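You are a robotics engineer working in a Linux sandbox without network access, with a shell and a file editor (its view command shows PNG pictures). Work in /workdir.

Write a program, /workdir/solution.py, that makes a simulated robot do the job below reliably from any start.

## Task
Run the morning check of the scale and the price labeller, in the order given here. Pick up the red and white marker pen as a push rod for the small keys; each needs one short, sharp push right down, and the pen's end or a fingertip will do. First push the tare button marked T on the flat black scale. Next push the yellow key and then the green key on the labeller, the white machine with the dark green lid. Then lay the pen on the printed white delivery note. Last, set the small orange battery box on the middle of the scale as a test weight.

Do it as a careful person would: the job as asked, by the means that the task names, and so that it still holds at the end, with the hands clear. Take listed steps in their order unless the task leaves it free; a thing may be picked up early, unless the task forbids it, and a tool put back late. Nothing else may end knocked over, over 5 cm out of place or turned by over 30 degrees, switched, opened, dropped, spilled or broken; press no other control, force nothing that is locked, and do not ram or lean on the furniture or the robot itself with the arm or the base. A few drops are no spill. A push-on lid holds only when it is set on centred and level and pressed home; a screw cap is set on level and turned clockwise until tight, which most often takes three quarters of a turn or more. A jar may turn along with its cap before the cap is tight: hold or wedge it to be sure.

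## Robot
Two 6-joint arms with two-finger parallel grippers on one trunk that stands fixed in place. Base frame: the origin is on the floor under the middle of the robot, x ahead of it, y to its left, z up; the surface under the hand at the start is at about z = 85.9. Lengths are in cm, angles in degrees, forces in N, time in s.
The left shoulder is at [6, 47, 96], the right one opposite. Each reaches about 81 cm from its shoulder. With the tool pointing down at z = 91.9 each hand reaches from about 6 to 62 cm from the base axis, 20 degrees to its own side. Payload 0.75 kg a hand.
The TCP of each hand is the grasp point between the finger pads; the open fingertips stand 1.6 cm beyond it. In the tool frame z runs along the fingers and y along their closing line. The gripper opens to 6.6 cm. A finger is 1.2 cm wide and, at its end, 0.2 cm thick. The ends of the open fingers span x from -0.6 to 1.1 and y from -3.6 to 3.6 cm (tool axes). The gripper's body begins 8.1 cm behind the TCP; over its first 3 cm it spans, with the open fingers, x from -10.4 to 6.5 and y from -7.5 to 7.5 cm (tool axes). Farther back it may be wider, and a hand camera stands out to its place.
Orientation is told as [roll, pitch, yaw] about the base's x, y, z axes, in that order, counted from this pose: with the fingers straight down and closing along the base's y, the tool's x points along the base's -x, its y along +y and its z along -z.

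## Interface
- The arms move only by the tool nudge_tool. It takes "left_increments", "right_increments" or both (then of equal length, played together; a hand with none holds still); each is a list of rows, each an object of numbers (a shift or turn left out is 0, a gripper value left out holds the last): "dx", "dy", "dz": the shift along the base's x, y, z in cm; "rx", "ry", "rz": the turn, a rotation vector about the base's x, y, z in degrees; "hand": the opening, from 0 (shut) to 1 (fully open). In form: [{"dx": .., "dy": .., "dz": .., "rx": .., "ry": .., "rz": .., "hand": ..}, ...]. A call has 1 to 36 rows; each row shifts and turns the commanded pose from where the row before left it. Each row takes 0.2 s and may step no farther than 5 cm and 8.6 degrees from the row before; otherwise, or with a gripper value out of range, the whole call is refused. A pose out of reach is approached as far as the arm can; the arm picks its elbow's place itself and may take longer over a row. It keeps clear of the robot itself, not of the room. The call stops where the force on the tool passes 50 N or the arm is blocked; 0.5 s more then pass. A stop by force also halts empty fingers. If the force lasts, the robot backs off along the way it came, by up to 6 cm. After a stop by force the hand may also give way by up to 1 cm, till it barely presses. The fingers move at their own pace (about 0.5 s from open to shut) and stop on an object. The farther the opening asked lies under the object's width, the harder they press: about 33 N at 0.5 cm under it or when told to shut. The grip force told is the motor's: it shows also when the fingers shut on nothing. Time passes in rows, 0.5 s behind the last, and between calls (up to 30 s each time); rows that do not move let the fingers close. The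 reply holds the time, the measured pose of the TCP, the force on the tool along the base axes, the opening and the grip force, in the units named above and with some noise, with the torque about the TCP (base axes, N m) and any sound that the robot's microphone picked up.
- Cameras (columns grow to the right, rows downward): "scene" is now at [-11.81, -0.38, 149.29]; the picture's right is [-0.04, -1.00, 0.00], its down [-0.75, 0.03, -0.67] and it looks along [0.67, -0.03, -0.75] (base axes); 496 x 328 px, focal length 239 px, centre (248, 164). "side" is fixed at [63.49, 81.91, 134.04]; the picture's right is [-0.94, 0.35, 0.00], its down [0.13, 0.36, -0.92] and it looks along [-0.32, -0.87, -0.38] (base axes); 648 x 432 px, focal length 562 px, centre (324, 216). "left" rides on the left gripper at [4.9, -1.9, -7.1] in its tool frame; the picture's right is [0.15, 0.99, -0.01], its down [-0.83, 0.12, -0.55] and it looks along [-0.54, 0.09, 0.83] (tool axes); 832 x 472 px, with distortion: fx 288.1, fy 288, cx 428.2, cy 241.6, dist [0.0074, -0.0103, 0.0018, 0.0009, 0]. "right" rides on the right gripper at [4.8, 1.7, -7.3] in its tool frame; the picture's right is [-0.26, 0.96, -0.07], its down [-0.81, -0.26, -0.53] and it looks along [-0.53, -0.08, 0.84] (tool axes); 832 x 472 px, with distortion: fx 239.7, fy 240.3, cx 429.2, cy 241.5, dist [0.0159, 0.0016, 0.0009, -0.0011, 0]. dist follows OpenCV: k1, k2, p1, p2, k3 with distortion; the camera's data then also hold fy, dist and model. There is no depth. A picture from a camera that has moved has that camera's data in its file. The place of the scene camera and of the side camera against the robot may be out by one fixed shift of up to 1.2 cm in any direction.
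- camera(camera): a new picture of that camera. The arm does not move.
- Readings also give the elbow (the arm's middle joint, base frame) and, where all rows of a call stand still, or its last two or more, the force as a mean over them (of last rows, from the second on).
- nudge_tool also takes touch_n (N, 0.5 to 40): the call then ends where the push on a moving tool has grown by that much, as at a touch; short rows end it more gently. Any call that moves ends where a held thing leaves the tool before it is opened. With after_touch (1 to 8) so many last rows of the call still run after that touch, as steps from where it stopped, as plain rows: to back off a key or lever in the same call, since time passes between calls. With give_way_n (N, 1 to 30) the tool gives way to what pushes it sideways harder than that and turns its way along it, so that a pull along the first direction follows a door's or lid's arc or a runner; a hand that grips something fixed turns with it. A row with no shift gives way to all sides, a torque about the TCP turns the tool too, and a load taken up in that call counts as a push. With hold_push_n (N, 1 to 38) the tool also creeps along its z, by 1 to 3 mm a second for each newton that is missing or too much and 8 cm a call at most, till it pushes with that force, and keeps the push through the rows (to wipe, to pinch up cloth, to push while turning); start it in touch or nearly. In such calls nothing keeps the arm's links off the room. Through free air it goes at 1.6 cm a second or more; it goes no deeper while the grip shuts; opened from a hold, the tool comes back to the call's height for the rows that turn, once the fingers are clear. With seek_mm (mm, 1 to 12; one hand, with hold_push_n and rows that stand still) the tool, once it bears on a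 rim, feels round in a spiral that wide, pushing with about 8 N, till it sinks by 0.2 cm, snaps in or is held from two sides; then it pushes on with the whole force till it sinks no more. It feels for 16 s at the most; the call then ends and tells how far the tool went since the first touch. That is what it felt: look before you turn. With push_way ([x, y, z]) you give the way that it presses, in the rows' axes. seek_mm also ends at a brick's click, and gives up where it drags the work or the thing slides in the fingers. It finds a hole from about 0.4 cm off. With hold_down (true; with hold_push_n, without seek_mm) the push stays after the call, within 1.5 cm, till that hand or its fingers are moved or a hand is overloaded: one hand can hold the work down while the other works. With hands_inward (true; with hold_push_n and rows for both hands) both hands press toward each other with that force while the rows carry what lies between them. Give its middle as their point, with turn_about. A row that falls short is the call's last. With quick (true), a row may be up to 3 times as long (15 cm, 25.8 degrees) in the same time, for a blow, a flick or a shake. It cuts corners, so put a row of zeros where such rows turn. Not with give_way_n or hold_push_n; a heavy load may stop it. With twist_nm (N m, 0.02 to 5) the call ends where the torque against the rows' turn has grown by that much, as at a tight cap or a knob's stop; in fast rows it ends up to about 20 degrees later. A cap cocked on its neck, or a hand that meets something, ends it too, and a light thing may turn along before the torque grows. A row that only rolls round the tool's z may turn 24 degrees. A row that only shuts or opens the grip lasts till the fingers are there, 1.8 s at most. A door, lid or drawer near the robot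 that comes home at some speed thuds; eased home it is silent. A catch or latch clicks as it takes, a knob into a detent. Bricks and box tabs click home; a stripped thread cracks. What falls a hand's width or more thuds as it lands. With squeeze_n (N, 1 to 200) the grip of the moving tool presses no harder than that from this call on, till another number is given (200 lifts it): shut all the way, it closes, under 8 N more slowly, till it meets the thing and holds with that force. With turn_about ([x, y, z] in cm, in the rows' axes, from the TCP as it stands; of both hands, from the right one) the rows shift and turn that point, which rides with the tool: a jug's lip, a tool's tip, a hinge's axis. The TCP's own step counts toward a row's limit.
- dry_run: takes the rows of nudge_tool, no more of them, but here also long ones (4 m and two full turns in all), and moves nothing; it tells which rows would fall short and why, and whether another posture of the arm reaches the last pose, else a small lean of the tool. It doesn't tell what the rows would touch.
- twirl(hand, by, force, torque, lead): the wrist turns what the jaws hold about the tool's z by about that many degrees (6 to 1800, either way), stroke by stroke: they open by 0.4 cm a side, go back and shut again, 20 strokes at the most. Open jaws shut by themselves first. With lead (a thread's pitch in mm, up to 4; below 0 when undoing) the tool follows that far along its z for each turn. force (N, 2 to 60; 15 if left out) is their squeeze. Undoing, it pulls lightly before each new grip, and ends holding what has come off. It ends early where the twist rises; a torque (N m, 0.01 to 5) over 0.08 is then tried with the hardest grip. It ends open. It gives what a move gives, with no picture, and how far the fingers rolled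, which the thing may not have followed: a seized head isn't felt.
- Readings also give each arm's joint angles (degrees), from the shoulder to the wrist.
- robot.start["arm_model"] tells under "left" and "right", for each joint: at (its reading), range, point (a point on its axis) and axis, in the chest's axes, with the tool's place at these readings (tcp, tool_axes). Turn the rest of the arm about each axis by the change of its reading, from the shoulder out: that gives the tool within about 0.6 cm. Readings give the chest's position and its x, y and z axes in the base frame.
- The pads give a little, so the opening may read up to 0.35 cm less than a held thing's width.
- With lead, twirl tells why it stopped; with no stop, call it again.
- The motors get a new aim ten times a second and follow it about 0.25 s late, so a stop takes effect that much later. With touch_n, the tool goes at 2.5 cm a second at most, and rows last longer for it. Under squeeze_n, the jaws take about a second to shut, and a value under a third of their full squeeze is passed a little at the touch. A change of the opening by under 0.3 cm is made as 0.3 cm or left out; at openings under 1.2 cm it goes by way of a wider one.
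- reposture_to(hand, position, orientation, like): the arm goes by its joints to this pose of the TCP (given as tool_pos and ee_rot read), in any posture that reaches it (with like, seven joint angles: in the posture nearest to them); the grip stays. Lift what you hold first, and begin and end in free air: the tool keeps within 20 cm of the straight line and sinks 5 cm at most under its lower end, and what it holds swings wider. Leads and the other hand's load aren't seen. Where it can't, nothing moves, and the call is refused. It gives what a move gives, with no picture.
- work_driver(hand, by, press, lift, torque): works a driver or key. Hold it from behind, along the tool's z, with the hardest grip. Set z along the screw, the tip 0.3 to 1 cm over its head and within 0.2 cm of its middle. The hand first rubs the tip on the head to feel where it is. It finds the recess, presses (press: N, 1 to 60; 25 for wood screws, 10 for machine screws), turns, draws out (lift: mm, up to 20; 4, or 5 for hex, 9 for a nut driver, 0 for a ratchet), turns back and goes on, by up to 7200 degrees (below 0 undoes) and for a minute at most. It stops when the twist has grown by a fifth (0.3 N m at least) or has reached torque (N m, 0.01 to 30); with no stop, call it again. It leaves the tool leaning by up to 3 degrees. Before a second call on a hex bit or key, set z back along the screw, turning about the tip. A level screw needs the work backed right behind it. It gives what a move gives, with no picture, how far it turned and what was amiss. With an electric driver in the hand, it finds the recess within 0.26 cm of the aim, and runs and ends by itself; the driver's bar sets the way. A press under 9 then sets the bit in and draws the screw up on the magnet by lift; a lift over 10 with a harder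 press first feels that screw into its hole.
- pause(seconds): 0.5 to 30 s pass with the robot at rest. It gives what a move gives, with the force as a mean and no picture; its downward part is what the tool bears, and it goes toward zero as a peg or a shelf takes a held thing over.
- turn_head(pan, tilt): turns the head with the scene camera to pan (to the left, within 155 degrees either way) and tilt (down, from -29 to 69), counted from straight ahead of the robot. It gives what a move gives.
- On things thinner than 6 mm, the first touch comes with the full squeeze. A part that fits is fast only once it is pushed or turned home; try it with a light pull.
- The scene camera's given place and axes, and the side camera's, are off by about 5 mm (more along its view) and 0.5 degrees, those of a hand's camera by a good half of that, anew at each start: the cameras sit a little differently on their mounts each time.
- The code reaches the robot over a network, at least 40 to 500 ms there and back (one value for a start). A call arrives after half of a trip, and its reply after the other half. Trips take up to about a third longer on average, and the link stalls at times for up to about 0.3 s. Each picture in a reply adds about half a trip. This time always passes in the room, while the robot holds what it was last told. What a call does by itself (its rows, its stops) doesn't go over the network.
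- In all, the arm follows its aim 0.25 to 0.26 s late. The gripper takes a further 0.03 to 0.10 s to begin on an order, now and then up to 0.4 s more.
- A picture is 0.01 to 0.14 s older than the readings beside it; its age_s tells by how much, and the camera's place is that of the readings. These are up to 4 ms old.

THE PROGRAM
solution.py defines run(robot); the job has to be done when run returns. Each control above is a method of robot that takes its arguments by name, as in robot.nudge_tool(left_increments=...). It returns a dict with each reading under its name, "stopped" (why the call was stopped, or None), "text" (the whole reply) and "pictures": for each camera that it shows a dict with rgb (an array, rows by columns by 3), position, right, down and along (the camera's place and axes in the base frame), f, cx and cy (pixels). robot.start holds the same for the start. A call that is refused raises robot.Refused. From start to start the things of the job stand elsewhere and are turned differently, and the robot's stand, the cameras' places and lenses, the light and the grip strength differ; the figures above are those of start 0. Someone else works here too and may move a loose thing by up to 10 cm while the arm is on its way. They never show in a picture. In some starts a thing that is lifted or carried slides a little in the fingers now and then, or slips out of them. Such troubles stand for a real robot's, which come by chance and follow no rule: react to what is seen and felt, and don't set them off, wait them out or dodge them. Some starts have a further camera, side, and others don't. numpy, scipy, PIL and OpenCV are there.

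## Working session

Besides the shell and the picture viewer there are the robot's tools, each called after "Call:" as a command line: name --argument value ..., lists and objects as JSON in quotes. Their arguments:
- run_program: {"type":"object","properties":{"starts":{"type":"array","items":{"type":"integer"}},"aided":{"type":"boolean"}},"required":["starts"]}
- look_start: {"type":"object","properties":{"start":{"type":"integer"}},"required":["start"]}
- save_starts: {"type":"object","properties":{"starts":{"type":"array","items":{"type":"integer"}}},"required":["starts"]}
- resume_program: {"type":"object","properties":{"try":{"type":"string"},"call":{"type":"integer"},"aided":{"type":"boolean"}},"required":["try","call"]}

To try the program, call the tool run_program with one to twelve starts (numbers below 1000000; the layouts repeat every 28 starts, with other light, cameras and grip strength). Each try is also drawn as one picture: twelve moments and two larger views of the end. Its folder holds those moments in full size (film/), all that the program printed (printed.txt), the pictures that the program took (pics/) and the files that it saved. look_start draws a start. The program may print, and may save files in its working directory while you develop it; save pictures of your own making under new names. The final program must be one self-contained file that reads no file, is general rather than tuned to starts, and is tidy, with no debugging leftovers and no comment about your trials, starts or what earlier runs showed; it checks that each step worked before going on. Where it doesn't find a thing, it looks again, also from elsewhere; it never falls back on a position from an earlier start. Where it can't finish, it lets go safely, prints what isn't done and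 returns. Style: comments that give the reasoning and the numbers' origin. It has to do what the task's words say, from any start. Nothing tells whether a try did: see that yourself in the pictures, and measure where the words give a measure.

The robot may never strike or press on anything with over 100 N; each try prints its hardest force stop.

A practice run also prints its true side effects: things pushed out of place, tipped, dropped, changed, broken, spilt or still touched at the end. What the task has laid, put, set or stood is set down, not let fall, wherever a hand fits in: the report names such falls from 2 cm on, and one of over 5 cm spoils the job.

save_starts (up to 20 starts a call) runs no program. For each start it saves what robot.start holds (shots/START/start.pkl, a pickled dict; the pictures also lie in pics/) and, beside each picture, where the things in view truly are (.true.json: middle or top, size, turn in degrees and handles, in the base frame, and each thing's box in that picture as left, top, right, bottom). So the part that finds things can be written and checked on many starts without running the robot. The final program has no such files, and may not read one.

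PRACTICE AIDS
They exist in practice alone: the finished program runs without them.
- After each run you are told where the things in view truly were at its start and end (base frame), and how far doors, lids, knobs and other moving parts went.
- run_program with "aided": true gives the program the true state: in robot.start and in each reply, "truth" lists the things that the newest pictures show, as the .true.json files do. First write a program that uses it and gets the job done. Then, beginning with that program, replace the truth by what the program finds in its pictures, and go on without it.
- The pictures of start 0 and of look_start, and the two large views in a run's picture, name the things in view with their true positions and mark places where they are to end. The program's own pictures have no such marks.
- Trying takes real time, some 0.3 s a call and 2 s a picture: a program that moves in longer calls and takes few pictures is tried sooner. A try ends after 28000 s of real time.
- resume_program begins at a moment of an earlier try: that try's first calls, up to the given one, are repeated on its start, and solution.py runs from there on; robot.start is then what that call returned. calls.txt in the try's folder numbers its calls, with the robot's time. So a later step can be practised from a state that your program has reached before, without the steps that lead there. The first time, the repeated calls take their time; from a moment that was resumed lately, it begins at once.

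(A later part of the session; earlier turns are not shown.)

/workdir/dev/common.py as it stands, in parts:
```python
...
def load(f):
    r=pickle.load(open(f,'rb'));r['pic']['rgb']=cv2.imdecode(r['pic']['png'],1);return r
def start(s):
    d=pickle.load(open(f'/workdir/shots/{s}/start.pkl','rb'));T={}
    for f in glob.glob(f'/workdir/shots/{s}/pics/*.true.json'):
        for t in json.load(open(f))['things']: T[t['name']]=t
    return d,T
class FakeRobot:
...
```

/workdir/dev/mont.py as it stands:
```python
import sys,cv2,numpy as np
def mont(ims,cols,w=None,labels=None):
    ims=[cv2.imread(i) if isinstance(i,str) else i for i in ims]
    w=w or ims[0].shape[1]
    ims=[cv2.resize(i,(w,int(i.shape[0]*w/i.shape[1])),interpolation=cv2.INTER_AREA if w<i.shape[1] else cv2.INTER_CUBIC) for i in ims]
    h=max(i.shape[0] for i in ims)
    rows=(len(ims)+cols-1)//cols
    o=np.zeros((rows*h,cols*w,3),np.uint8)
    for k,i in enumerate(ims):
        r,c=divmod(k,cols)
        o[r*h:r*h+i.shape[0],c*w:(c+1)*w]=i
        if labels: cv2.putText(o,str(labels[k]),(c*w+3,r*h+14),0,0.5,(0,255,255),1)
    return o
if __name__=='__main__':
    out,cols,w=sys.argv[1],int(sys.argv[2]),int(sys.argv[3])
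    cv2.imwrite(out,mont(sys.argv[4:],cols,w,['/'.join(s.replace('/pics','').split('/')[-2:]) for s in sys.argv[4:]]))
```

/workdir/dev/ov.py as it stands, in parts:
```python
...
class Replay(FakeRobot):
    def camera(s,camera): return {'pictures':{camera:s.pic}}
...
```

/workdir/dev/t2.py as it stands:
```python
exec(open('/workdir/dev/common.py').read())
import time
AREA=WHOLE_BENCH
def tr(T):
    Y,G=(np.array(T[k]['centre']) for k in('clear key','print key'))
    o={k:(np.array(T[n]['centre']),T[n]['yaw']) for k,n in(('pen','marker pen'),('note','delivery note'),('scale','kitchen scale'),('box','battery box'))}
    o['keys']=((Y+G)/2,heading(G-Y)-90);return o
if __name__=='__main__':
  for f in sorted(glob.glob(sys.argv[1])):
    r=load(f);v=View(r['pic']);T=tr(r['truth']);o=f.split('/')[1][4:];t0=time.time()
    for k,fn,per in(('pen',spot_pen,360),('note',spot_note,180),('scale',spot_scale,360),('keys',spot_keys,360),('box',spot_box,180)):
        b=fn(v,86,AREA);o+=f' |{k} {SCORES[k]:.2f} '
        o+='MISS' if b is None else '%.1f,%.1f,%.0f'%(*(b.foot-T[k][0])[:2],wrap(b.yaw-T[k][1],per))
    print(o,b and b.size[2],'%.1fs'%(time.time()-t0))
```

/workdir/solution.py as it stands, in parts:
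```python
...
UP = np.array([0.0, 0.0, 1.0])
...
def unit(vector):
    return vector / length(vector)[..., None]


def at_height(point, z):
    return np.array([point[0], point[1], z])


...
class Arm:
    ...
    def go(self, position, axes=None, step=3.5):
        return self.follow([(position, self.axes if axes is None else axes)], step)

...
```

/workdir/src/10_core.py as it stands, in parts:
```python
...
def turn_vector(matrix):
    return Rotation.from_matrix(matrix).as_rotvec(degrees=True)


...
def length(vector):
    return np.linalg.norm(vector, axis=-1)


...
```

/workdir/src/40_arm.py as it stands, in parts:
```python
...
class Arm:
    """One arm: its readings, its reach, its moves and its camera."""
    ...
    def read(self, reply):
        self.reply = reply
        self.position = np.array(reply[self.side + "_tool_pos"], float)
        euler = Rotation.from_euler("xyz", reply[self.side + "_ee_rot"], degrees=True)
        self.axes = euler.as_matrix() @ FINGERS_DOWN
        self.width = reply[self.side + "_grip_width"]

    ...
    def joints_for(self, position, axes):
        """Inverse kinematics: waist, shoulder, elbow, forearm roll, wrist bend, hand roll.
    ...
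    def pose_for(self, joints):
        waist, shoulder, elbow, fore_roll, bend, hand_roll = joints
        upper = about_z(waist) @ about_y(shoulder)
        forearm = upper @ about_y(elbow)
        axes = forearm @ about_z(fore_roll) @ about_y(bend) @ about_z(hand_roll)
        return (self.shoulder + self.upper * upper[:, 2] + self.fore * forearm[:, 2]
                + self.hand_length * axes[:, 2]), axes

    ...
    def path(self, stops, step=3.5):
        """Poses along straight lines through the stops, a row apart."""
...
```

View /workdir/runs/013_start1/film.png

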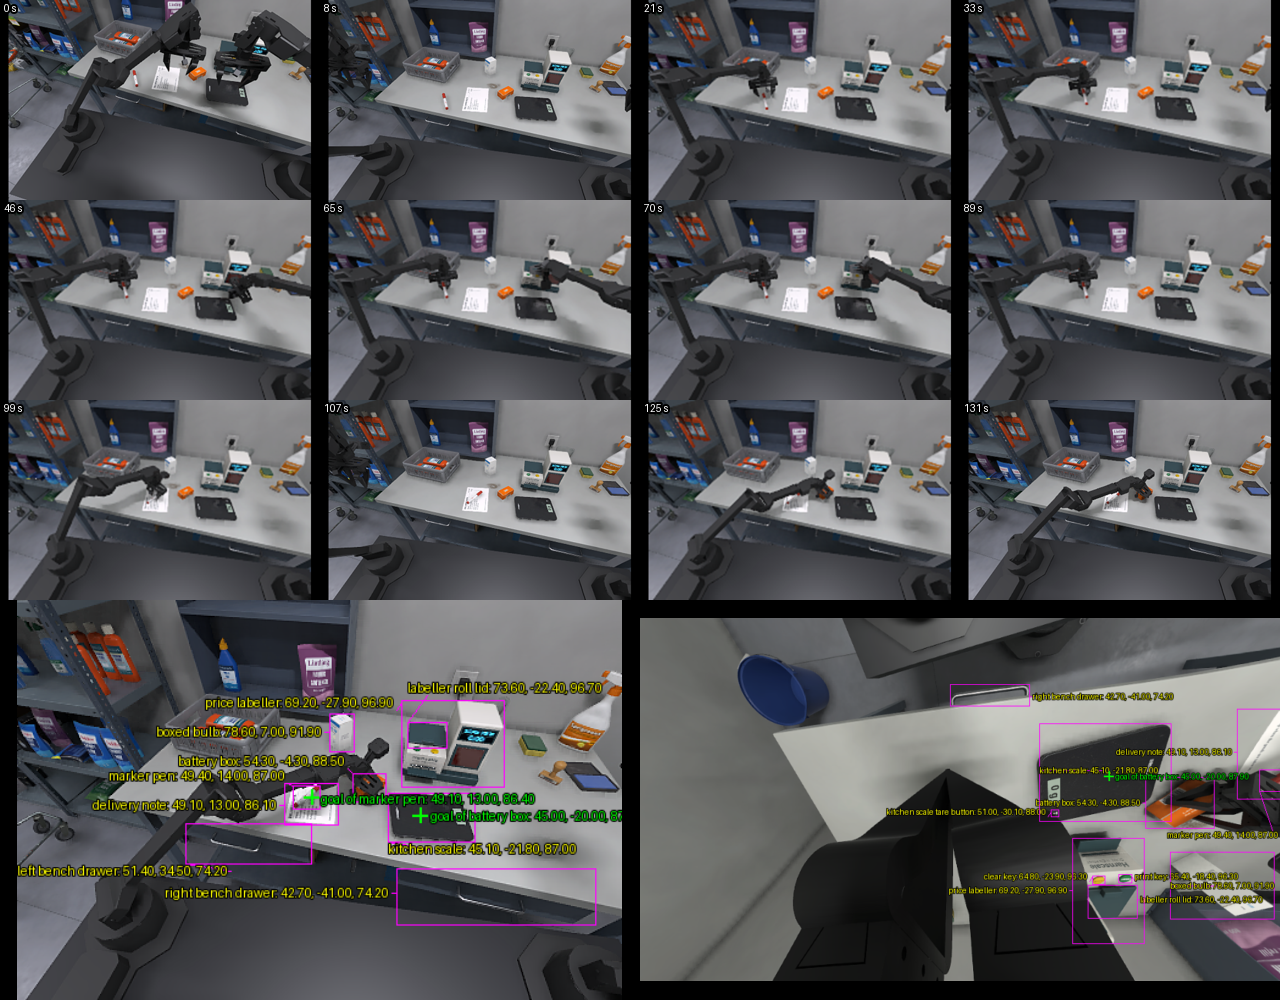

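```bash
cd /workdir && tail -40 solution.py; python - <<'E'
import pickle
s=pickle.load(open('runs/013_start1/start.pkl','rb'))
print(s['arm_model']['left'])
print([k for k in s])
E
cat dev/t4.py dev/common.py
```

```text
        if self.load is not None:
            view.hidden |= morph(view.silhouette(view.pivot + self.load.body @ axes.T),
                                 cv2.MORPH_DILATE, 20)
        return view.skewed(self.skew)

    def calibrate(self, view, position, axes):
        """The camera sits some 0.2 cm off its given place. The fingertips' corners, whose
        place is known, show by how much whenever they stand against something light."""
        def pixel(x, y, z):
            return view.pixels(position + axes @ (x, y, z))

        grid = np.moveaxis(np.indices(view.value.shape)[::-1], 0, -1)
        for side in (-1, 1) if self.width > 2 else (0,):
            y = side * self.width / 2
            expected = pixel(TIP_FAR_X, y, TIP_Z)
            outward = unit(unit(expected - pixel(TIP_FAR_X + 0.2, y + 0.5 * side, TIP_Z - 1))
                           + unit(expected - pixel(TIP_NEAR_X, y, TIP_Z)))
            radius = 0.9 * view.pixels_per_cm(position + TIP_Z * axes[:, 2])
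            window = length(grid - expected) < radius
            black, light = np.percentile(view.value[window], (3, 65))
            dark = window & (view.value < (black + light) / 2)
            if light - black < 0.35:
                continue
            corner = grid[dark][np.argmax(grid[dark] @ outward)]
            wedge = dark[length(grid - corner) < 0.3 * radius].mean()
            if length(corner - expected) < 0.7 * radius and 0.1 < wedge < 0.45:
                self.tip_sightings.append(((TIP_FAR_X, y, TIP_Z) - self.mount, view.rays(corner) @ axes))
        if self.tip_sightings:
            tips, rays = np.swapaxes(self.tip_sightings, 0, 1)
            self.mount_error = least_squares(
                lambda error: np.r_[np.cross(tips - error, rays).ravel() / 0.05, error / 0.25],
                np.zeros(3), loss="soft_l1").x
def run(robot):
    def N(rows,**k):
        o=robot.nudge_tool(left_increments=rows,**k);print(o['left_tool_pos'],o['left_ee_rot'][1],o['left_contact_force'],o['left_joint angles'][1:6:2],(o['stopped'] or '')[:90])
    u=lambda s:{'dx':-.36*s,'dy':.35*s,'dz':s}
    N([{'dz':1.5}]);N([{'dz':1.5}])
    for k in range(4): N([u(1)])
    for s,n in((1.5,3),(3,2),(.7,6)):
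        N([u(s)]*n);N([{'dz':-3}]+[u(-s)]*n);N([{'dz':3}])
{'at': [61.77, 35.22, 0.0, 24.99, 0.01, 120.5, 61.68], 'range': [[-175.0, 175.0], [-104.0, 70.0], [0.0, 0.0], [2.0, 178.0], [-175.0, 175.0], [-105.0, 126.0], [-175.0, 175.0]], 'point': [[6.0, 47.0, -4.8], [6.0, 47.0, 0.0], [6.0, 47.0, 0.0], [16.48, 27.47, 21.08], [24.69, 12.18, 31.01], [28.8, 4.53, 35.98], [28.74, 4.65, 25.51]], 'axis': [[0.0, 0.0, -1.0], [0.8811, 0.473, 0.0], [0.0, 0.0, 0.0], [0.8811, 0.473, 0.0], [-0.4105, 0.7646, -0.4968], [0.8811, 0.4729, -0.0001], [0.0059, -0.0108, 0.9999]], 'slides': [False, False, False, False, False, False, False], 'tcp': [28.69, 4.75, 16.01], 'tool_axes': [[-1.0, 0.0009, 0.0052], [0.0009, 0.9999, 0.0108], [-0.0052, 0.0108, -0.9999]]}
['stopped', 'text', 't', 'left_tool_pos', 'left_ee_rot', 'left_contact_force', 'left_moment', 'left_grip_width', 'left_gripper_force', 'left_joint angles', 'left_elbow', 'right_tool_pos', 'right_ee_rot', 'right_contact_force', 'right_moment', 'right_grip_width', 'right_gripper_force', 'right_joint angles', 'right_elbow', 'chest position', 'chest axes', 'head pan, tilt', 'truth', 'pictures', 'arm_model']
exec(open('/workdir/dev/t2.py').read().split("if __name__")[0])
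import time
def trace(*a): pass
class NoMap:
    def __init__(s,M,T):
        s.__dict__.update(M.__dict__);P=s.plan.points
        s.room=np.full(P.shape[:2],99.)
        Y,G=(np.array(T[k]['centre']) for k in('clear key','print key'));B=Block((Y+G)/2,heading(G-Y)-90,[1,1,1])
        s.room=np.maximum(length((P-B.point([9,32,0]))[...,:2])-5,0);s.inland=B.local(P)[...,0]+39
    at=BenchMap.at;distance=BenchMap.distance;TALL=12.5
M0=BenchMap(View(load('runs/007_start1/v001.pkl')['pic']),86,[])
def world(s):
    d,T=start(s);t=tr(T);B=Bench();B.z=z=T['delivery note']['centre'][2]
    for k,sz in(('pen',(13.5,1.8,1.8)),('note',(21,14.8,0)),('scale',SCALE_SIZE),('box',BOX_SIZE),('keys',(4.4,10.6,10.35))): B.things[k]=Block(at_height(t[k][0],z),t[k][1],sz)
    f=f'runs/007_start{s}/v001.pkl'
    if os.path.exists(f):
        v=View(load(f)['pic']);B.things={k:fn(v,z,AREA) for k,fn in(('pen',spot_pen),('note',spot_note),('scale',spot_scale),('keys',spot_keys),('box',spot_box))}
        B.map=BenchMap(v,z,B.blocks())
    else: B.map=NoMap(M0,T)
    return B,Arm(FakeRobot(d),'left'),Arm(FakeRobot(d),'right')
if __name__=='__main__':
  for s in range(28):
    B,L,R=world(s);t0=time.time();o=f'{s}'
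    def sh(A,n,pl):
        c,g,y=B.best_grasp(A,n,pl)
        return f'{c:.1f}' +(f'/l{g.lean}' if g else ''),g
    pl=B.places_on_note();x,g=sh(L,'pen',pl);o+=' pen '+x
    if g:
        c,f,y=B.best_place(L,g,pl);o+=f' o{g.opening} at{B.things["note"].local(f)[:2].round(1)}@{wrap(y-B.things["note"].yaw,180):.0f}'
    o+=' | box L '+sh(L,'box',B.places_on_scale())[0]+' R '+sh(R,'box',B.places_on_scale())[0]+' relay L '+sh(L,'box',B.places_between([L,R]))[0]
    print(o,f'{time.time()-t0:.1f}s',L.mount_error,len(L.tip_sightings))
import glob,pickle,json,sys,os,re
sys.path.insert(0,'/workdir/dev')
from mont import mont
for _f in sorted(glob.glob('/workdir/src/*.py')): exec(compile(open(_f).read(),_f,'exec'))
np.set_printoptions(precision=2,suppress=True,linewidth=200)
def load(f):
    r=pickle.load(open(f,'rb'));r['pic']['rgb']=cv2.imdecode(r['pic']['png'],1);return r
def start(s):
    d=pickle.load(open(f'/workdir/shots/{s}/start.pkl','rb'));T={}
    for f in glob.glob(f'/workdir/shots/{s}/pics/*.true.json'):
        for t in json.load(open(f))['things']: T[t['name']]=t
    return d,T
class FakeRobot:
    def __init__(s,d): s.start=d
```

```bash
cd /workdir && cat > dev/ph.py <<'E'
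exec(open('/workdir/dev/common.py').read())
def moves(d):
    f=open(d+'/moves.pkl','rb')
    while True:
        try: yield pickle.load(f)
        except EOFError: return
def torques(A,o,h):
    A.read(o);q=A.joints_for(A.position,A.axes);F=np.array(o[h+'_contact_force']);M=np.array(o[h+'_moment']);t=[]
    p0,a0=A.pose_for(q)
    for k in range(6):
        dq=np.zeros(6);dq[k]=.01;p,a=A.pose_for(q+dq)
        t.append(((p-p0)/100@F+np.radians(turn_vector(a@a0.T))@M)/np.radians(.01))
    return q,F,np.array(t)
if __name__=='__main__':
  for d in sorted(sum((glob.glob('runs/'+g+'*') for g in sys.argv[1:]),[])):
    if not os.path.exists(d+'/moves.pkl'): continue
    s=pickle.load(open(d+'/start.pkl','rb'));R=FakeRobot(s)
    if 'arm_model' not in s: continue
    AR={h:Arm(R,h) for h in('left','right')};last={}
    for h,rows,o,st in moves(d):
        q,F,t=torques(AR[h],o,h);dq=q-last.get(h,q);last[h]=q
        if q[2]<50 or o['stopped']: print(d[5:],h[0],st[1],'r%.0f'%length(AR[h].position-AR[h].shoulder),'q',q[[1,2,4]].round(),'dq',dq[[1,2,4]].round(1),'F%.0f'%length(F),'tau',t[[0,1,2,4]].round(1),'STOP' if o['stopped'] else '')
E
python dev/ph.py 011 012 013 | cut -c1-150
```

```text
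011_start0 r push r69 q [53. 40. 40.] dq [ 10.7 -17.6   4.8] F27 tau [-1.1  1.   5.1  3.9] 
011_start0 r settle_at r69 q [54. 40. 39.] dq [ 0.5  0.8 -1.1] F4 tau [ 0.3 -2.3 -1.  -0.1] 
011_start0 r push_key r70 q [54. 38. 42.] dq [ 0.3 -2.9  2.9] F9 tau [0.5 5.5 2.7 0.2] 
011_start0 l set_down r68 q [63. 33. 54.] dq [ 57.4 -79.4  11.7] F7 tau [ 0.8 -3.7 -2.7 -0.9] 
011_start0 l settle_at r68 q [63. 36. 51.] dq [ 0.   3.2 -3.2] F34 tau [-2.3 -1.9 -6.7 -5.4] 
011_start0 l set_down r68 q [63. 36. 50.] dq [-0.2  0.4 -0.5] F33 tau [-2.1 -2.5 -6.8 -5.2] 
011_start0 l set_down r68 q [63. 37. 49.] dq [-0.3  0.9 -1. ] F31 tau [-1.4 -3.4 -7.  -4.9] 
011_start0 l set_down r68 q [63. 37. 50.] dq [-0.1  0.1  0.5] F6 tau [-0.4  3.2  1.9  0.2] 
011_start0 l set_down r68 q [63. 37. 50.] dq [ 0.1 -0.2  0.1] F30 tau [-2.4 -0.2 -5.1 -4.6] 
011_start0 l set_down r66 q [57. 39. 54.] dq [-5.5  1.8  4.2] F30 tau [-1.7 -0.2 -5.5 -5.3] 
011_start0 r pick_up r52 q [ 49.  30. 102.] dq [ 62.4 -54.3 -10.3] F26 tau [-0.2  2.7  6.   5.3] 
011_start0 r pick_up r53 q [50. 45. 85.] dq [  1.2  15.  -16.9] F17 tau [ 0.5 -2.1 -4.5 -3. ] 
011_start0 r pick_up r53 q [50. 45. 85.] dq [0. 0. 0.] F17 tau [-0.2 -2.1 -4.6 -3.1] 
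011_start0 r settle_at r53 q [50. 47. 83.] dq [ 0.   2.1 -1.9] F27 tau [ 0.5 -1.4 -6.4 -5. ] 
011_start0 r pick_up r53 q [50. 46. 86.] dq [-0.3 -8.4 10.4] F8 tau [ 0.2  3.9  2.1 -0.3] 
011_start0 r pick_up r52 q [ 47.  33. 100.] dq [ 63.1 -54.7  -6.9] F27 tau [-0.5  3.   6.1  4.7] 
011_start0 r pick_up r53 q [50. 45. 86.] dq [  2.8  11.8 -14.3] F12 tau [ 0.  -2.3 -3.5 -1.9] 
011_start0 r pick_up r53 q [50. 45. 86.] dq [ 0.  0. -0.] F13 tau [ 0.6 -2.3 -3.8 -2.2] 
011_start0 r settle_at r53 q [50. 49. 82.] dq [-0.1  3.5 -3.3] F29 tau [-0.7 -1.1 -6.8 -5.5] 
011_start0 r pick_up r53 q [49. 47. 85.] dq [-0.7 -7.6  9.7] F9 tau [ 0.3  4.2  2.1 -0.4] 
011_start1 r push_tare r48 q [28. 91. 40.] dq [ 1.7  1.3 -3.5] F6 tau [-0.4  0.7  2.1  0.8] STOP
011_start1 r push r66 q [48. 45. 49.] dq [  9.8 -15.    3.5] F28 tau [-1.3  2.   6.3  4.4] 
011_start1 r settle_at r66 q [48. 45. 49.] dq [ 0.7 -0.   0.1] F8 tau [-0.  -3.9 -3.2 -0.9] 
011_start1 r push_key r66 q [48. 42. 51.] dq [-0.6 -3.2  1.9] F20 tau [-1.3  3.1  5.3  3.3] 
011_start1 l set_down r55 q [51. 47. 79.] dq [-0.6 -6.1  8.8] F8 tau [ 0.   4.   1.9 -0.5] 
011_start1 l pick_up r70 q [58. 39. 39.] dq [ 22.2 -33.8  11.6] F12 tau [ 0.2 -1.2  1.3  1.7] 
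011_start1 l pick_up r70 q [58. 39. 39.] dq [0. 0. 0.] F12 tau [ 0.4 -1.3  1.3  1.7] 
011_start1 l settle_at r70 q [59. 38. 37.] dq [ 1.8 -0.7 -2.4] F22 tau [0.9 0.4 4.  3.4] 
011_start1 l pick_up r73 q [68. 30. 37.] dq [ 8.8 -8.8  0.3] F32 tau [-0.2  2.1  5.5  4.1] 
011_start1 l pick_up r73 q [69. 28. 38.] dq [ 0.7 -1.4  0.7] F12 tau [-0.5 -5.1 -4.3 -2. ] 
011_start1 l pick_up r73 q [69. 29. 38.] dq [-0.1  0.3 -0.3] F4 tau [-0.7 -1.9 -0.8 -0.2] 
011_start1 l pick_up r70 q [58. 39. 39.] dq [-10.9  10.4   1.4] F29 tau [ 0.2  0.5 -4.8 -4.4] 
011_start1 l pick_up r70 q [57. 41. 38.] dq [ 21.8 -32.2   9. ] F7 tau [-1.  -3.4 -2.5 -0.7] 
011_start1 l pick_up r70 q [57. 41. 38.] dq [-0.  0. -0.] F7 tau [-0.8 -3.9 -2.8 -0.8] 
011_start1 l settle_at r70 q [60. 37. 38.] dq [ 3.2 -3.3  0.6] F25 tau [0.8 1.  5.  4.1] 
011_start1 l settle_at r71 q [61. 36. 38.] dq [ 0.8 -1.6  0. ] F24 tau [1.6 0.6 4.1 3.3] 
011_start1 l settle_at r70 q [61. 38. 37.] dq [ 0.1  1.9 -0.7] F30 tau [-0.9  0.1 -4.7 -3.8] 
011_start1 l pick_up r73 q [68. 28. 38.] dq [ 6.8 -9.2  1. ] F31 tau [0.9 2.  5.3 4. ] 
011_start1 l pick_up r73 q [68. 29. 38.] dq [ 0.2  0.1 -0.6] F14 tau [ 0.  -0.6  1.4  1.4] 
011_start1 l pick_up r73 q [68. 29. 38.] dq [ 0.1  0.6 -0.2] F14 tau [ 0.4 -3.5 -3.9 -2.1] 
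011_start1 l pick_up r70 q [59. 36. 40.] dq [-9.3  7.2  2.6] F30 tau [ 0.3  0.7 -4.6 -4.4] 
011_start14 r push r68 q [54. 42. 46.] dq [  8.8 -15.5   2. ] F27 tau [-2.4  0.7  4.9  4. ] 
011_start14 r settle_at r68 q [54. 42. 46.] dq [ 0.8  0.3 -0.3] F5 tau [-0.6 -3.  -1.5  0.2] 
011_start14 r settle_at r68 q [54. 43. 46.] dq [ 0.   0.6 -0.4] F27 tau [ 2.9  0.9 -4.  -3.9] 
011_start14 r push_key r68 q [54. 40. 48.] dq [-0.2 -2.8  2.1] F9 tau [0.1 5.8 3.6 0.5] 
011_start14 r push r68 q [54. 40. 48.] dq [ 0.  -0.3  0.1] F9 tau [-0.2  5.5  3.4  0.5] 
011_start14 r push r71 q [56. 41. 33.] dq [  9.2 -14.9  -0.1] F26 tau [-2.5  0.8  4.5  3.3] 
011_start14 r settle_at r71 q [56. 42. 33.] dq [ 0.2  0.7 -0. ] F7 tau [-0.2 -3.4 -2.9 -0.8] 
011_start14 r push_key r71 q [58. 38. 36.] dq [ 1.3 -4.   2.9] F8 tau [-0.7  5.   3.1  0.6] 
011_start14 r push r71 q [56. 40. 35.] dq [-1.4  2.2 -1.1] F32 tau [ 3.3  1.8 -3.7 -3.7] 
011_start14 r settle_at r71 q [56. 43. 32.] dq [-0.   3.6 -3.2] F10 tau [ 1.4  0.5 -1.4 -1.2] 
011_start14 r settle_at r71 q [56. 41. 34.] dq [ 0.  -2.6  2.2] F11 tau [-1.8  0.2  2.   1.8] 
011_start14 r push_key r71 q [56. 39. 35.] dq [-0.  -1.7  1.2] F8 tau [0.4 5.6 3.4 0.5] 
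011_start14 l set_down r52 q [56. 42. 93.] dq [ 39.1 -52.9  24.9] F7 tau [-0.4 -2.4 -1.9 -0.3] 
011_start14 l settle_at r52 q [56. 46. 89.] dq [-0.2  3.9 -4.5] F23 tau [-0.  -1.2 -5.4 -4.2] 
011_start14 l set_down r52 q [56. 46. 88.] dq [ 0.   0.3 -0.5] F22 tau [ 0.7 -1.5 -5.3 -3.9] 
011_start14 l set_down r52 q [56. 48. 87.] dq [-0.1  1.1 -1. ] F27 tau [-0.2 -2.5 -7.  -4.8] 
011_start14 l set_down r52 q [55. 48. 87.] dq [-0.2  0.4 -0.4] F24 tau [ 0.3 -3.6 -6.6 -3.8] 
011_start14 l set_down r52 q [55. 48. 86.] dq [-0.2  0.3 -0.4] F22 tau [ 0.2 -4.9 -6.8 -3.3] 
011_start14 l set_down r52 q [55. 48. 87.] dq [-0.  -0.   0.4] F9 tau [0.1 3.4 2.8 0.6] 
011_start14 l set_down r52 q [55. 48. 87.] dq [ 0.  -0.1  0.1] F13 tau [-0.2 -2.5 -3.9 -2.1] 
011_start14 l set_down r52 q [55. 41. 95.] dq [-0.2 -7.7  8.1] F9 tau [ 0.5  4.   1.7 -0.9] 
011_start14 l survey r47 q [ 44.  21. 125.] dq [-11.3 -19.8  30.4] F12 tau [0.  3.1 2.4 0.6] 
011_start14 l pick_up r47 q [ 44.  21. 125.] dq [ 0.1 -0.1  0.3] F23 tau [0.5 2.3 3.9 2.9] 
013_start1 r push r66 q [48. 45. 49.] dq [  9.6 -15.8   4.5] F27 tau [-1.5  2.1  6.1  4.3] 
013_start1 r settle_at r66 q [48. 46. 48.] dq [ 0.1  1.6 -1.7] F7 tau [-0.3 -3.3 -2.8 -0.8] 
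013_start1 r push_key r66 q [47. 43. 50.] dq [-0.5 -3.1  2.5] F12 tau [0.1 4.3 4.2 1.7] 
013_start1 l set_down r55 q [50. 49. 77.] dq [ 26.1 -32.2   4.9] F6 tau [ 0.1 -2.9 -1.9 -0.1] 
013_start1 l set_down r55 q [50. 46. 79.] dq [-1.5 -6.2  8.2] F8 tau [ 0.1  3.7  1.8 -0.4] 
013_start1 l pick_up r69 q [57. 40. 39.] dq [ 21.2 -32.3  10.7] F16 tau [-0.3 -0.2  2.8  2.6] 
013_start1 l pick_up r69 q [57. 40. 39.] dq [ 0. -0.  0.] F17 tau [ 0.5 -0.8  2.5  2.6] 
013_start1 l settle_at r71 q [60. 36. 38.] dq [ 3.  -3.6 -0.6] F25 tau [1.1 0.3 4.4 3.9] 
013_start1 l settle_at r72 q [68. 31. 37.] dq [ 7.4 -5.9 -1.4] F26 tau [-0.1  1.2  4.3  3.4] 
013_start1 l pick_up r72 q [68. 30. 37.] dq [ 0.2 -0.5  0.3] F8 tau [-0.7 -1.9 -0.1  0.6] 
013_start1 l pick_up r71 q [65. 34. 39.] dq [-3.1  3.9  1.5] F30 tau [0.4 3.2 6.5 4.4] STOP
013_start1 l pick_up r71 q [65. 33. 39.] dq [ 0.4 -0.5  0.3] F32 tau [0.2 3.7 6.9 4.6] 
```

```bash
cd /workdir && cat src/10* src/20* src/30* src/40* > solution.py && cat >> solution.py <<'E'
def trace(*a): pass
def run(robot):
    import pickle
    np.set_printoptions(precision=1,suppress=True,linewidth=200)
    st=robot.start
    class R:
        def __getattr__(s,n): return getattr(robot,n)
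    r=R(); r.start=dict(st); r.start['pictures']=robot.camera(camera='left')['pictures']
    r.start.setdefault('arm_model',{'left':{'point': [[6.0, 47.0, -4.8], [6.0, 47.0, 0.0], [6.0, 47.0, 0.0], [16.48, 27.47, 21.08], [24.69, 12.18, 31.01], [28.8, 4.53, 35.98], [28.74, 4.65, 25.51]],'tcp': [28.69, 4.75, 16.01]}})
    A=Arm(r,'left')
    def P(tag,ok):
        F=np.array(A.reply['left_contact_force']);u=unit(at_height(A.position-A.shoulder,0))
        print(tag,A.position,A.joints_for(A.position,A.axes)[[1,2,4]],'Fr %.0f Fz %.0f'%(F@u,F[2]),A.width,'' if ok else 'STOP')
    A.lag=np.array([0,1.3,-.35,0,0,0])
    def J(d,step=2.5):
        q=A.joints_for(A.position,A.axes)+d
        return A.go(*A.pose_for(q),step=step)
    P('lift',J([0,-7,0,0,7,0]))
    z=A.position[2];u=unit(at_height(A.position-A.shoulder,0));p0=A.position.copy();ax=A.axes
    for k in (1,2,3,4,6,8,10,13): P('in',A.go(p0-k*u,ax,step=.5))
    for k in (10,8,6,4,3,2,1,0): P('out',A.go(p0-k*u,ax,step=.5))
    for step in (.5,1,2.5,1,2.5):
        P('sweep in %s'%step,A.go(p0-12*u,ax,step=step))
        P('sweep out',A.go(p0,ax,step=step))
    print(' '*4000)
E
```

```text
(no output)
```

Call:
resume_program --try "013_start1" --call 72

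```text
start 1: the program ran to its end; ended at 187 s after 28 calls; force stops 1, the hardest at 50 N; side effects: battery box is still touched; picture: runs/015_start1/film.png
truly, at the start (base frame, cm): marker pen middle [43.7, 31.7, 87.0], turned 28.0 degrees; kitchen scale tare button middle [51.0, -30.2, 88.0], slid to -0.0 (shut 0.0, open 0.2); clear key middle [64.8, -23.9, 96.3], slid to -0.0 (shut 0.0, open 0.2); print key middle [65.4, -18.4, 96.3], slid to -0.0 (shut 0.0, open 0.2); delivery note middle [49.0, 13.1, 86.1], turned 3.0 degrees; battery box middle [55.3, -5.1, 88.1], turned 135.0 degrees; kitchen scale pan top [45.0, -20.0, 87.9], turned 3.0 degrees; kitchen scale middle [45.0, -21.8, 87.0], turned 3.0 degrees
truly, at the end (base frame, cm): marker pen middle [49.4, 14.0, 87.0], turned -32.0 degrees; kitchen scale tare button middle [51.0, -30.1, 88.0], slid to -0.0 (shut 0.0, open 0.2); clear key middle [64.8, -23.9, 96.3], slid to -0.0 (shut 0.0, open 0.2); print key middle [65.4, -18.4, 96.3], slid to -0.0 (shut 0.0, open 0.2); delivery note middle [49.1, 13.0, 86.1], turned 3.0 degrees; battery box middle [54.3, -4.1, 88.9]; kitchen scale pan top [45.0, -20.0, 87.9], turned 3.0 degrees; kitchen scale middle [45.1, -21.8, 87.0], turned 3.0 degrees; boxed bulb middle [78.6, 7.0, 91.9], turned -138.0 degrees; labeller roll lid middle [73.6, -22.4, 96.7], turned to -0.0 degrees (shut 0.0, open 105.0); price labeller middle [69.2, -27.9, 96.9], turned -97.0 degrees; right bench drawer middle [42.7, -41.0, 74.2], slid to 0.0 (shut 0.0, open 33.0); left bench drawer middle [51.4, 34.5, 74.2], slid to 0.0 (shut 0.0, open 33.0)
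truly, parts that move: kitchen scale tare button slides from 0 (shut) to 2 (open) mm: -0 at the start, -0 to -0 on the way, -0 at the end; clear key slides from 0 (shut) to 2 (open) mm: -0 at the start, -0 to -0 on the way, -0 at the end; print key slides from 0 (shut) to 2 (open) mm: -0 at the start, -0 to -0 on the way, -0 at the end; labeller roll lid turns from 0 (shut) to 105 (open) degrees: -0 at the start, -0 to -0 on the way, -0 at the end; right bench drawer slides from 0 (shut) to 330 (open) mm: 0 at the start, 0 to 0 on the way, 0 at the end; left bench drawer slides from 0 (shut) to 330 (open) mm: 0 at the start, 0 to 0 on the way, 0 at the end
```

```bash
cd /workdir && grep -v '^\s*$' runs/015*/printed.txt
```

```text
lift [54.8 -4.5 90.7] [67.1 26.7 46.3] Fr -16 Fz -4 4.6 STOP
in [54.  -3.6 89.5] [64.3 33.9 43. ] Fr 37 Fz -4 4.58 
in [53.5 -3.1 90.5] [60.8 38.9 40.7] Fr 36 Fz -5 4.58 
in [52.8 -2.3 90.8] [57.5 44.8 37.7] Fr 34 Fz -6 4.58 
in [52.  -1.6 90.9] [54.8 49.7 35.3] Fr 31 Fz -6 4.58 
in [50.6 -0.2 90.8] [50.5 57.8 31.7] Fr 24 Fz -7 4.58 
in [49.2  1.3 90.9] [46.2 65.3 28.3] Fr 25 Fz -8 4.58 
in [47.9  2.7 90.9] [42.8 71.4 26. ] Fr 24 Fz -7 4.58 
in [45.8  5.1 90.9] [37.2 81.2 21.6] Fr 21 Fz -8 4.58 
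out [47.7  2.8 90.9] [42.4 71.9 25.8] Fr -19 Fz -3 4.58 
out [49.4  1.3 90.6] [46.9 64.8 28.4] Fr -21 Fz -2 4.58 
out [50.7 -0.1 90.5] [50.8 57.7 31.8] Fr -23 Fz -3 4.58 
out [52.2 -1.7 90.5] [55.7 48.5 36.1] Fr -25 Fz -2 4.58 
out [52.7 -2.3 90.7] [57.2 45.7 36.8] Fr -26 Fz -4 4.58 
out [53.4 -3.  90.6] [60.3 40.  39.7] Fr -29 Fz -4 4.58 
out [54.  -3.9 90.6] [63.6 33.5 43.1] Fr -32 Fz -4 4.58 
out [54.7 -4.4 90.5] [67.1 26.8 46.4] Fr -34 Fz -4 4.58 
sweep in 0.5 [46.6  4.  91.3] [39.1 77.  23.8] Fr 22 Fz -6 4.58 
sweep out [54.8 -4.4 90.2] [66.4 29.  44.3] Fr -34 Fz -3 4.58 
sweep in 1 [46.5  4.1 91.1] [39.2 76.9 24.5] Fr 21 Fz -7 4.58 
sweep out [54.7 -4.5 90.2] [66.9 28.  45.1] Fr -33 Fz -4 4.58 
sweep in 2.5 [46.6  4.1 91.2] [39.1 77.3 23.5] Fr 22 Fz -6 4.58 
sweep out [54.7 -4.4 90.3] [66.8 28.1 45.1] Fr -33 Fz -4 4.37 
sweep in 1 [46.6  4.3 91.1] [39.1 77.1 24.2] Fr 22 Fz -8 4.34 
sweep out [54.8 -4.4 90. ] [66.9 28.2 44.8] Fr -33 Fz -4 4.34 
sweep in 2.5 [46.7  4.2 91.4] [39.  76.8 24.3] Fr 22 Fz -7 4.34 
sweep out [54.7 -4.5 90.2] [66.8 28.2 44.9] Fr -33 Fz -4 4.34 
```

```bash
cd /workdir && python - <<'E'
s=open('solution.py').read()
i=s.index("    P('lift',J(")
s=s[:i]+'''    u=unit(at_height(A.position-A.shoulder,0));p0=A.position.copy();ax=A.axes
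    for step in (.4,.7,1.0,1.5,2.0):
        P('up %s'%step,A.go(p0+5*UP-2.5*u,ax,step=step))
        P('down',A.go(p0+1.5*UP,ax,step=.7))
    for step in (.4,.7,1.0,1.5):
        P('vertical up %s'%step,A.go(p0+6*UP,ax,step=step))
        P('down',A.go(p0+1.5*UP,ax,step=step))
    for back in (3,6,10):
      for step in (1.5,2.5):
        P('down %s'%back,A.go(p0+2.5*UP-back*u,ax,step=1))
        P('vertical up %s'%step,A.go(p0+8*UP-back*u,ax,step=step))
    print(' '*4000)
'''
open('solution.py','w').write(s)
E
```

```text
(no output)
```

Call:
resume_program --try "013_start1" --call 72

```text
start 1: the program ran to its end; ended at 179 s after 31 calls; force stops 9, the hardest at 50 N; side effects: battery box is still touched; picture: runs/016_start1/film.png
truly, at the start (base frame, cm): marker pen middle [43.7, 31.7, 87.0], turned 28.0 degrees; kitchen scale tare button middle [51.0, -30.2, 88.0], slid to -0.0 (shut 0.0, open 0.2); clear key middle [64.8, -23.9, 96.3], slid to -0.0 (shut 0.0, open 0.2); print key middle [65.4, -18.4, 96.3], slid to -0.0 (shut 0.0, open 0.2); delivery note middle [49.0, 13.1, 86.1], turned 3.0 degrees; battery box middle [55.3, -5.1, 88.1], turned 135.0 degrees; kitchen scale pan top [45.0, -20.0, 87.9], turned 3.0 degrees; kitchen scale middle [45.0, -21.8, 87.0], turned 3.0 degrees
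truly, at the end (base frame, cm): marker pen middle [49.4, 14.0, 87.0], turned -32.0 degrees; kitchen scale tare button middle [51.0, -30.1, 88.0], slid to -0.0 (shut 0.0, open 0.2); clear key middle [64.8, -23.9, 96.3], slid to -0.0 (shut 0.0, open 0.2); print key middle [65.4, -18.4, 96.3], slid to -0.0 (shut 0.0, open 0.2); delivery note middle [49.1, 13.0, 86.1], turned 3.0 degrees; battery box middle [48.6, 1.6, 95.5]; kitchen scale pan top [45.0, -20.0, 87.9], turned 3.0 degrees; kitchen scale middle [45.1, -21.8, 87.0], turned 3.0 degrees; boxed bulb middle [78.6, 7.0, 91.9], turned -138.0 degrees; labeller roll lid middle [73.6, -22.4, 96.7], turned to -0.0 degrees (shut 0.0, open 105.0); price labeller middle [69.2, -27.9, 96.9], turned -97.0 degrees; left bench drawer middle [51.4, 34.5, 74.2], slid to 0.0 (shut 0.0, open 33.0); right bench drawer middle [42.7, -41.0, 74.2], slid to 0.0 (shut 0.0, open 33.0)
truly, parts that move: kitchen scale tare button slides from 0 (shut) to 2 (open) mm: -0 at the start, -0 to -0 on the way, -0 at the end; clear key slides from 0 (shut) to 2 (open) mm: -0 at the start, -0 to -0 on the way, -0 at the end; print key slides from 0 (shut) to 2 (open) mm: -0 at the start, -0 to -0 on the way, -0 at the end; labeller roll lid turns from 0 (shut) to 105 (open) degrees: -0 at the start, -0 to -0 on the way, -0 at the end; right bench drawer slides from 0 (shut) to 330 (open) mm: 0 at the start, 0 to 0 on the way, 0 at the end; left bench drawer slides from 0 (shut) to 330 (open) mm: 0 at the start, 0 to 0 on the way, 0 at the end
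```

```bash
cd /workdir && grep -v '^\s*$' runs/016*/printed.txt
```

```text
up 0.4 [54.6 -4.4 89.6] [64.4 35.1 37.7] Fr -9 Fz -1 4.6 STOP
down [55.6 -5.3 89.8] [67.9 28.5 39.4] Fr -34 Fz -3 4.6 
up 0.7 [55.2 -4.8 90. ] [66.3 30.8 39.7] Fr -28 Fz -3 4.6 STOP
down [55.6 -5.3 89.6] [68.1 28.7 38.9] Fr -32 Fz -4 4.6 
up 1.0 [55.1 -4.7 89.9] [65.9 31.7 39.2] Fr -31 Fz -4 4.6 STOP
down [55.6 -5.3 89.6] [68.1 28.4 39.6] Fr -17 Fz -0 4.6 
up 1.5 [55.  -4.7 90. ] [65.5 32.4 39.1] Fr -31 Fz -3 4.6 STOP
down [55.6 -5.2 89.5] [68.1 28.5 39.5] Fr -25 Fz 1 4.6 
up 2.0 [54.9 -4.6 90.2] [65.1 32.8 39. ] Fr -30 Fz -4 4.58 STOP
down [55.7 -5.3 89.5] [69.  26.8 40.6] Fr -34 Fz -2 4.58 
vertical up 0.4 [56.  -5.8 97.3] [68.4 14.3 50.6] Fr -19 Fz -8 4.58 
down [55.7 -5.3 91.1] [68.7 24.  44.1] Fr -32 Fz -4 4.58 STOP
vertical up 0.7 [55.9 -5.4 94.2] [68.7 18.6 48.5] Fr 8 Fz -8 4.58 
down [55.5 -5.2 91.1] [68.2 25.  44. ] Fr -29 Fz -5 4.58 STOP
vertical up 1.0 [56.  -5.5 95.9] [68.2 16.9 49.7] Fr -8 Fz -8 4.58 
down [55.5 -5.3 89.5] [67.5 30.2 37.8] Fr 24 Fz -3 4.58 
vertical up 1.5 [55.7 -5.4 96.1] [66.6 19.7 48.4] Fr -26 Fz -8 4.58 
down [55.5 -5.2 90. ] [67.4 29.3 39.3] Fr 9 Fz 2 4.58 
down 3 [54.6 -4.2 90.2] [63.1 37.  36.2] Fr -29 Fz -2 4.58 STOP
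vertical up 1.5 [54.1 -3.6 89.9] [62.7 37.  39.4] Fr -23 Fz -2 4.58 STOP
down 3 [53.6 -3.1 90. ] [59.  45.2 32. ] Fr 33 Fz -6 4.58 
vertical up 2.5 [54.  -3.5 97.8] [56.6 35.3 42.9] Fr 2 Fz -10 4.58 
down 6 [51.3 -0.9 92.2] [49.6 59.1 26. ] Fr 27 Fz -7 4.58 
vertical up 1.5 [51.7 -1.2 97.4] [47.8 52.  34.8] Fr 3 Fz -13 4.58 
down 6 [51.4 -0.6 92.7] [48.9 59.4 26.4] Fr 3 Fz 4 4.58 
vertical up 2.5 [51.8 -1.2 97. ] [48.3 51.7 35.1] Fr 2 Fz -12 4.58 
down 10 [48.5  1.9 92.4] [42.1 71.6 21.6] Fr 23 Fz -7 4.58 
vertical up 1.5 [49.   1.7 97.4] [39.3 66.5 28.9] Fr 3 Fz -12 4.58 
down 10 [48.5  2.2 92.5] [41.3 73.5 19.5] Fr 3 Fz 4 4.58 
vertical up 2.5 [49.   1.6 96.9] [40.  66.1 29.2] Fr 2 Fz -12 4.58 
```

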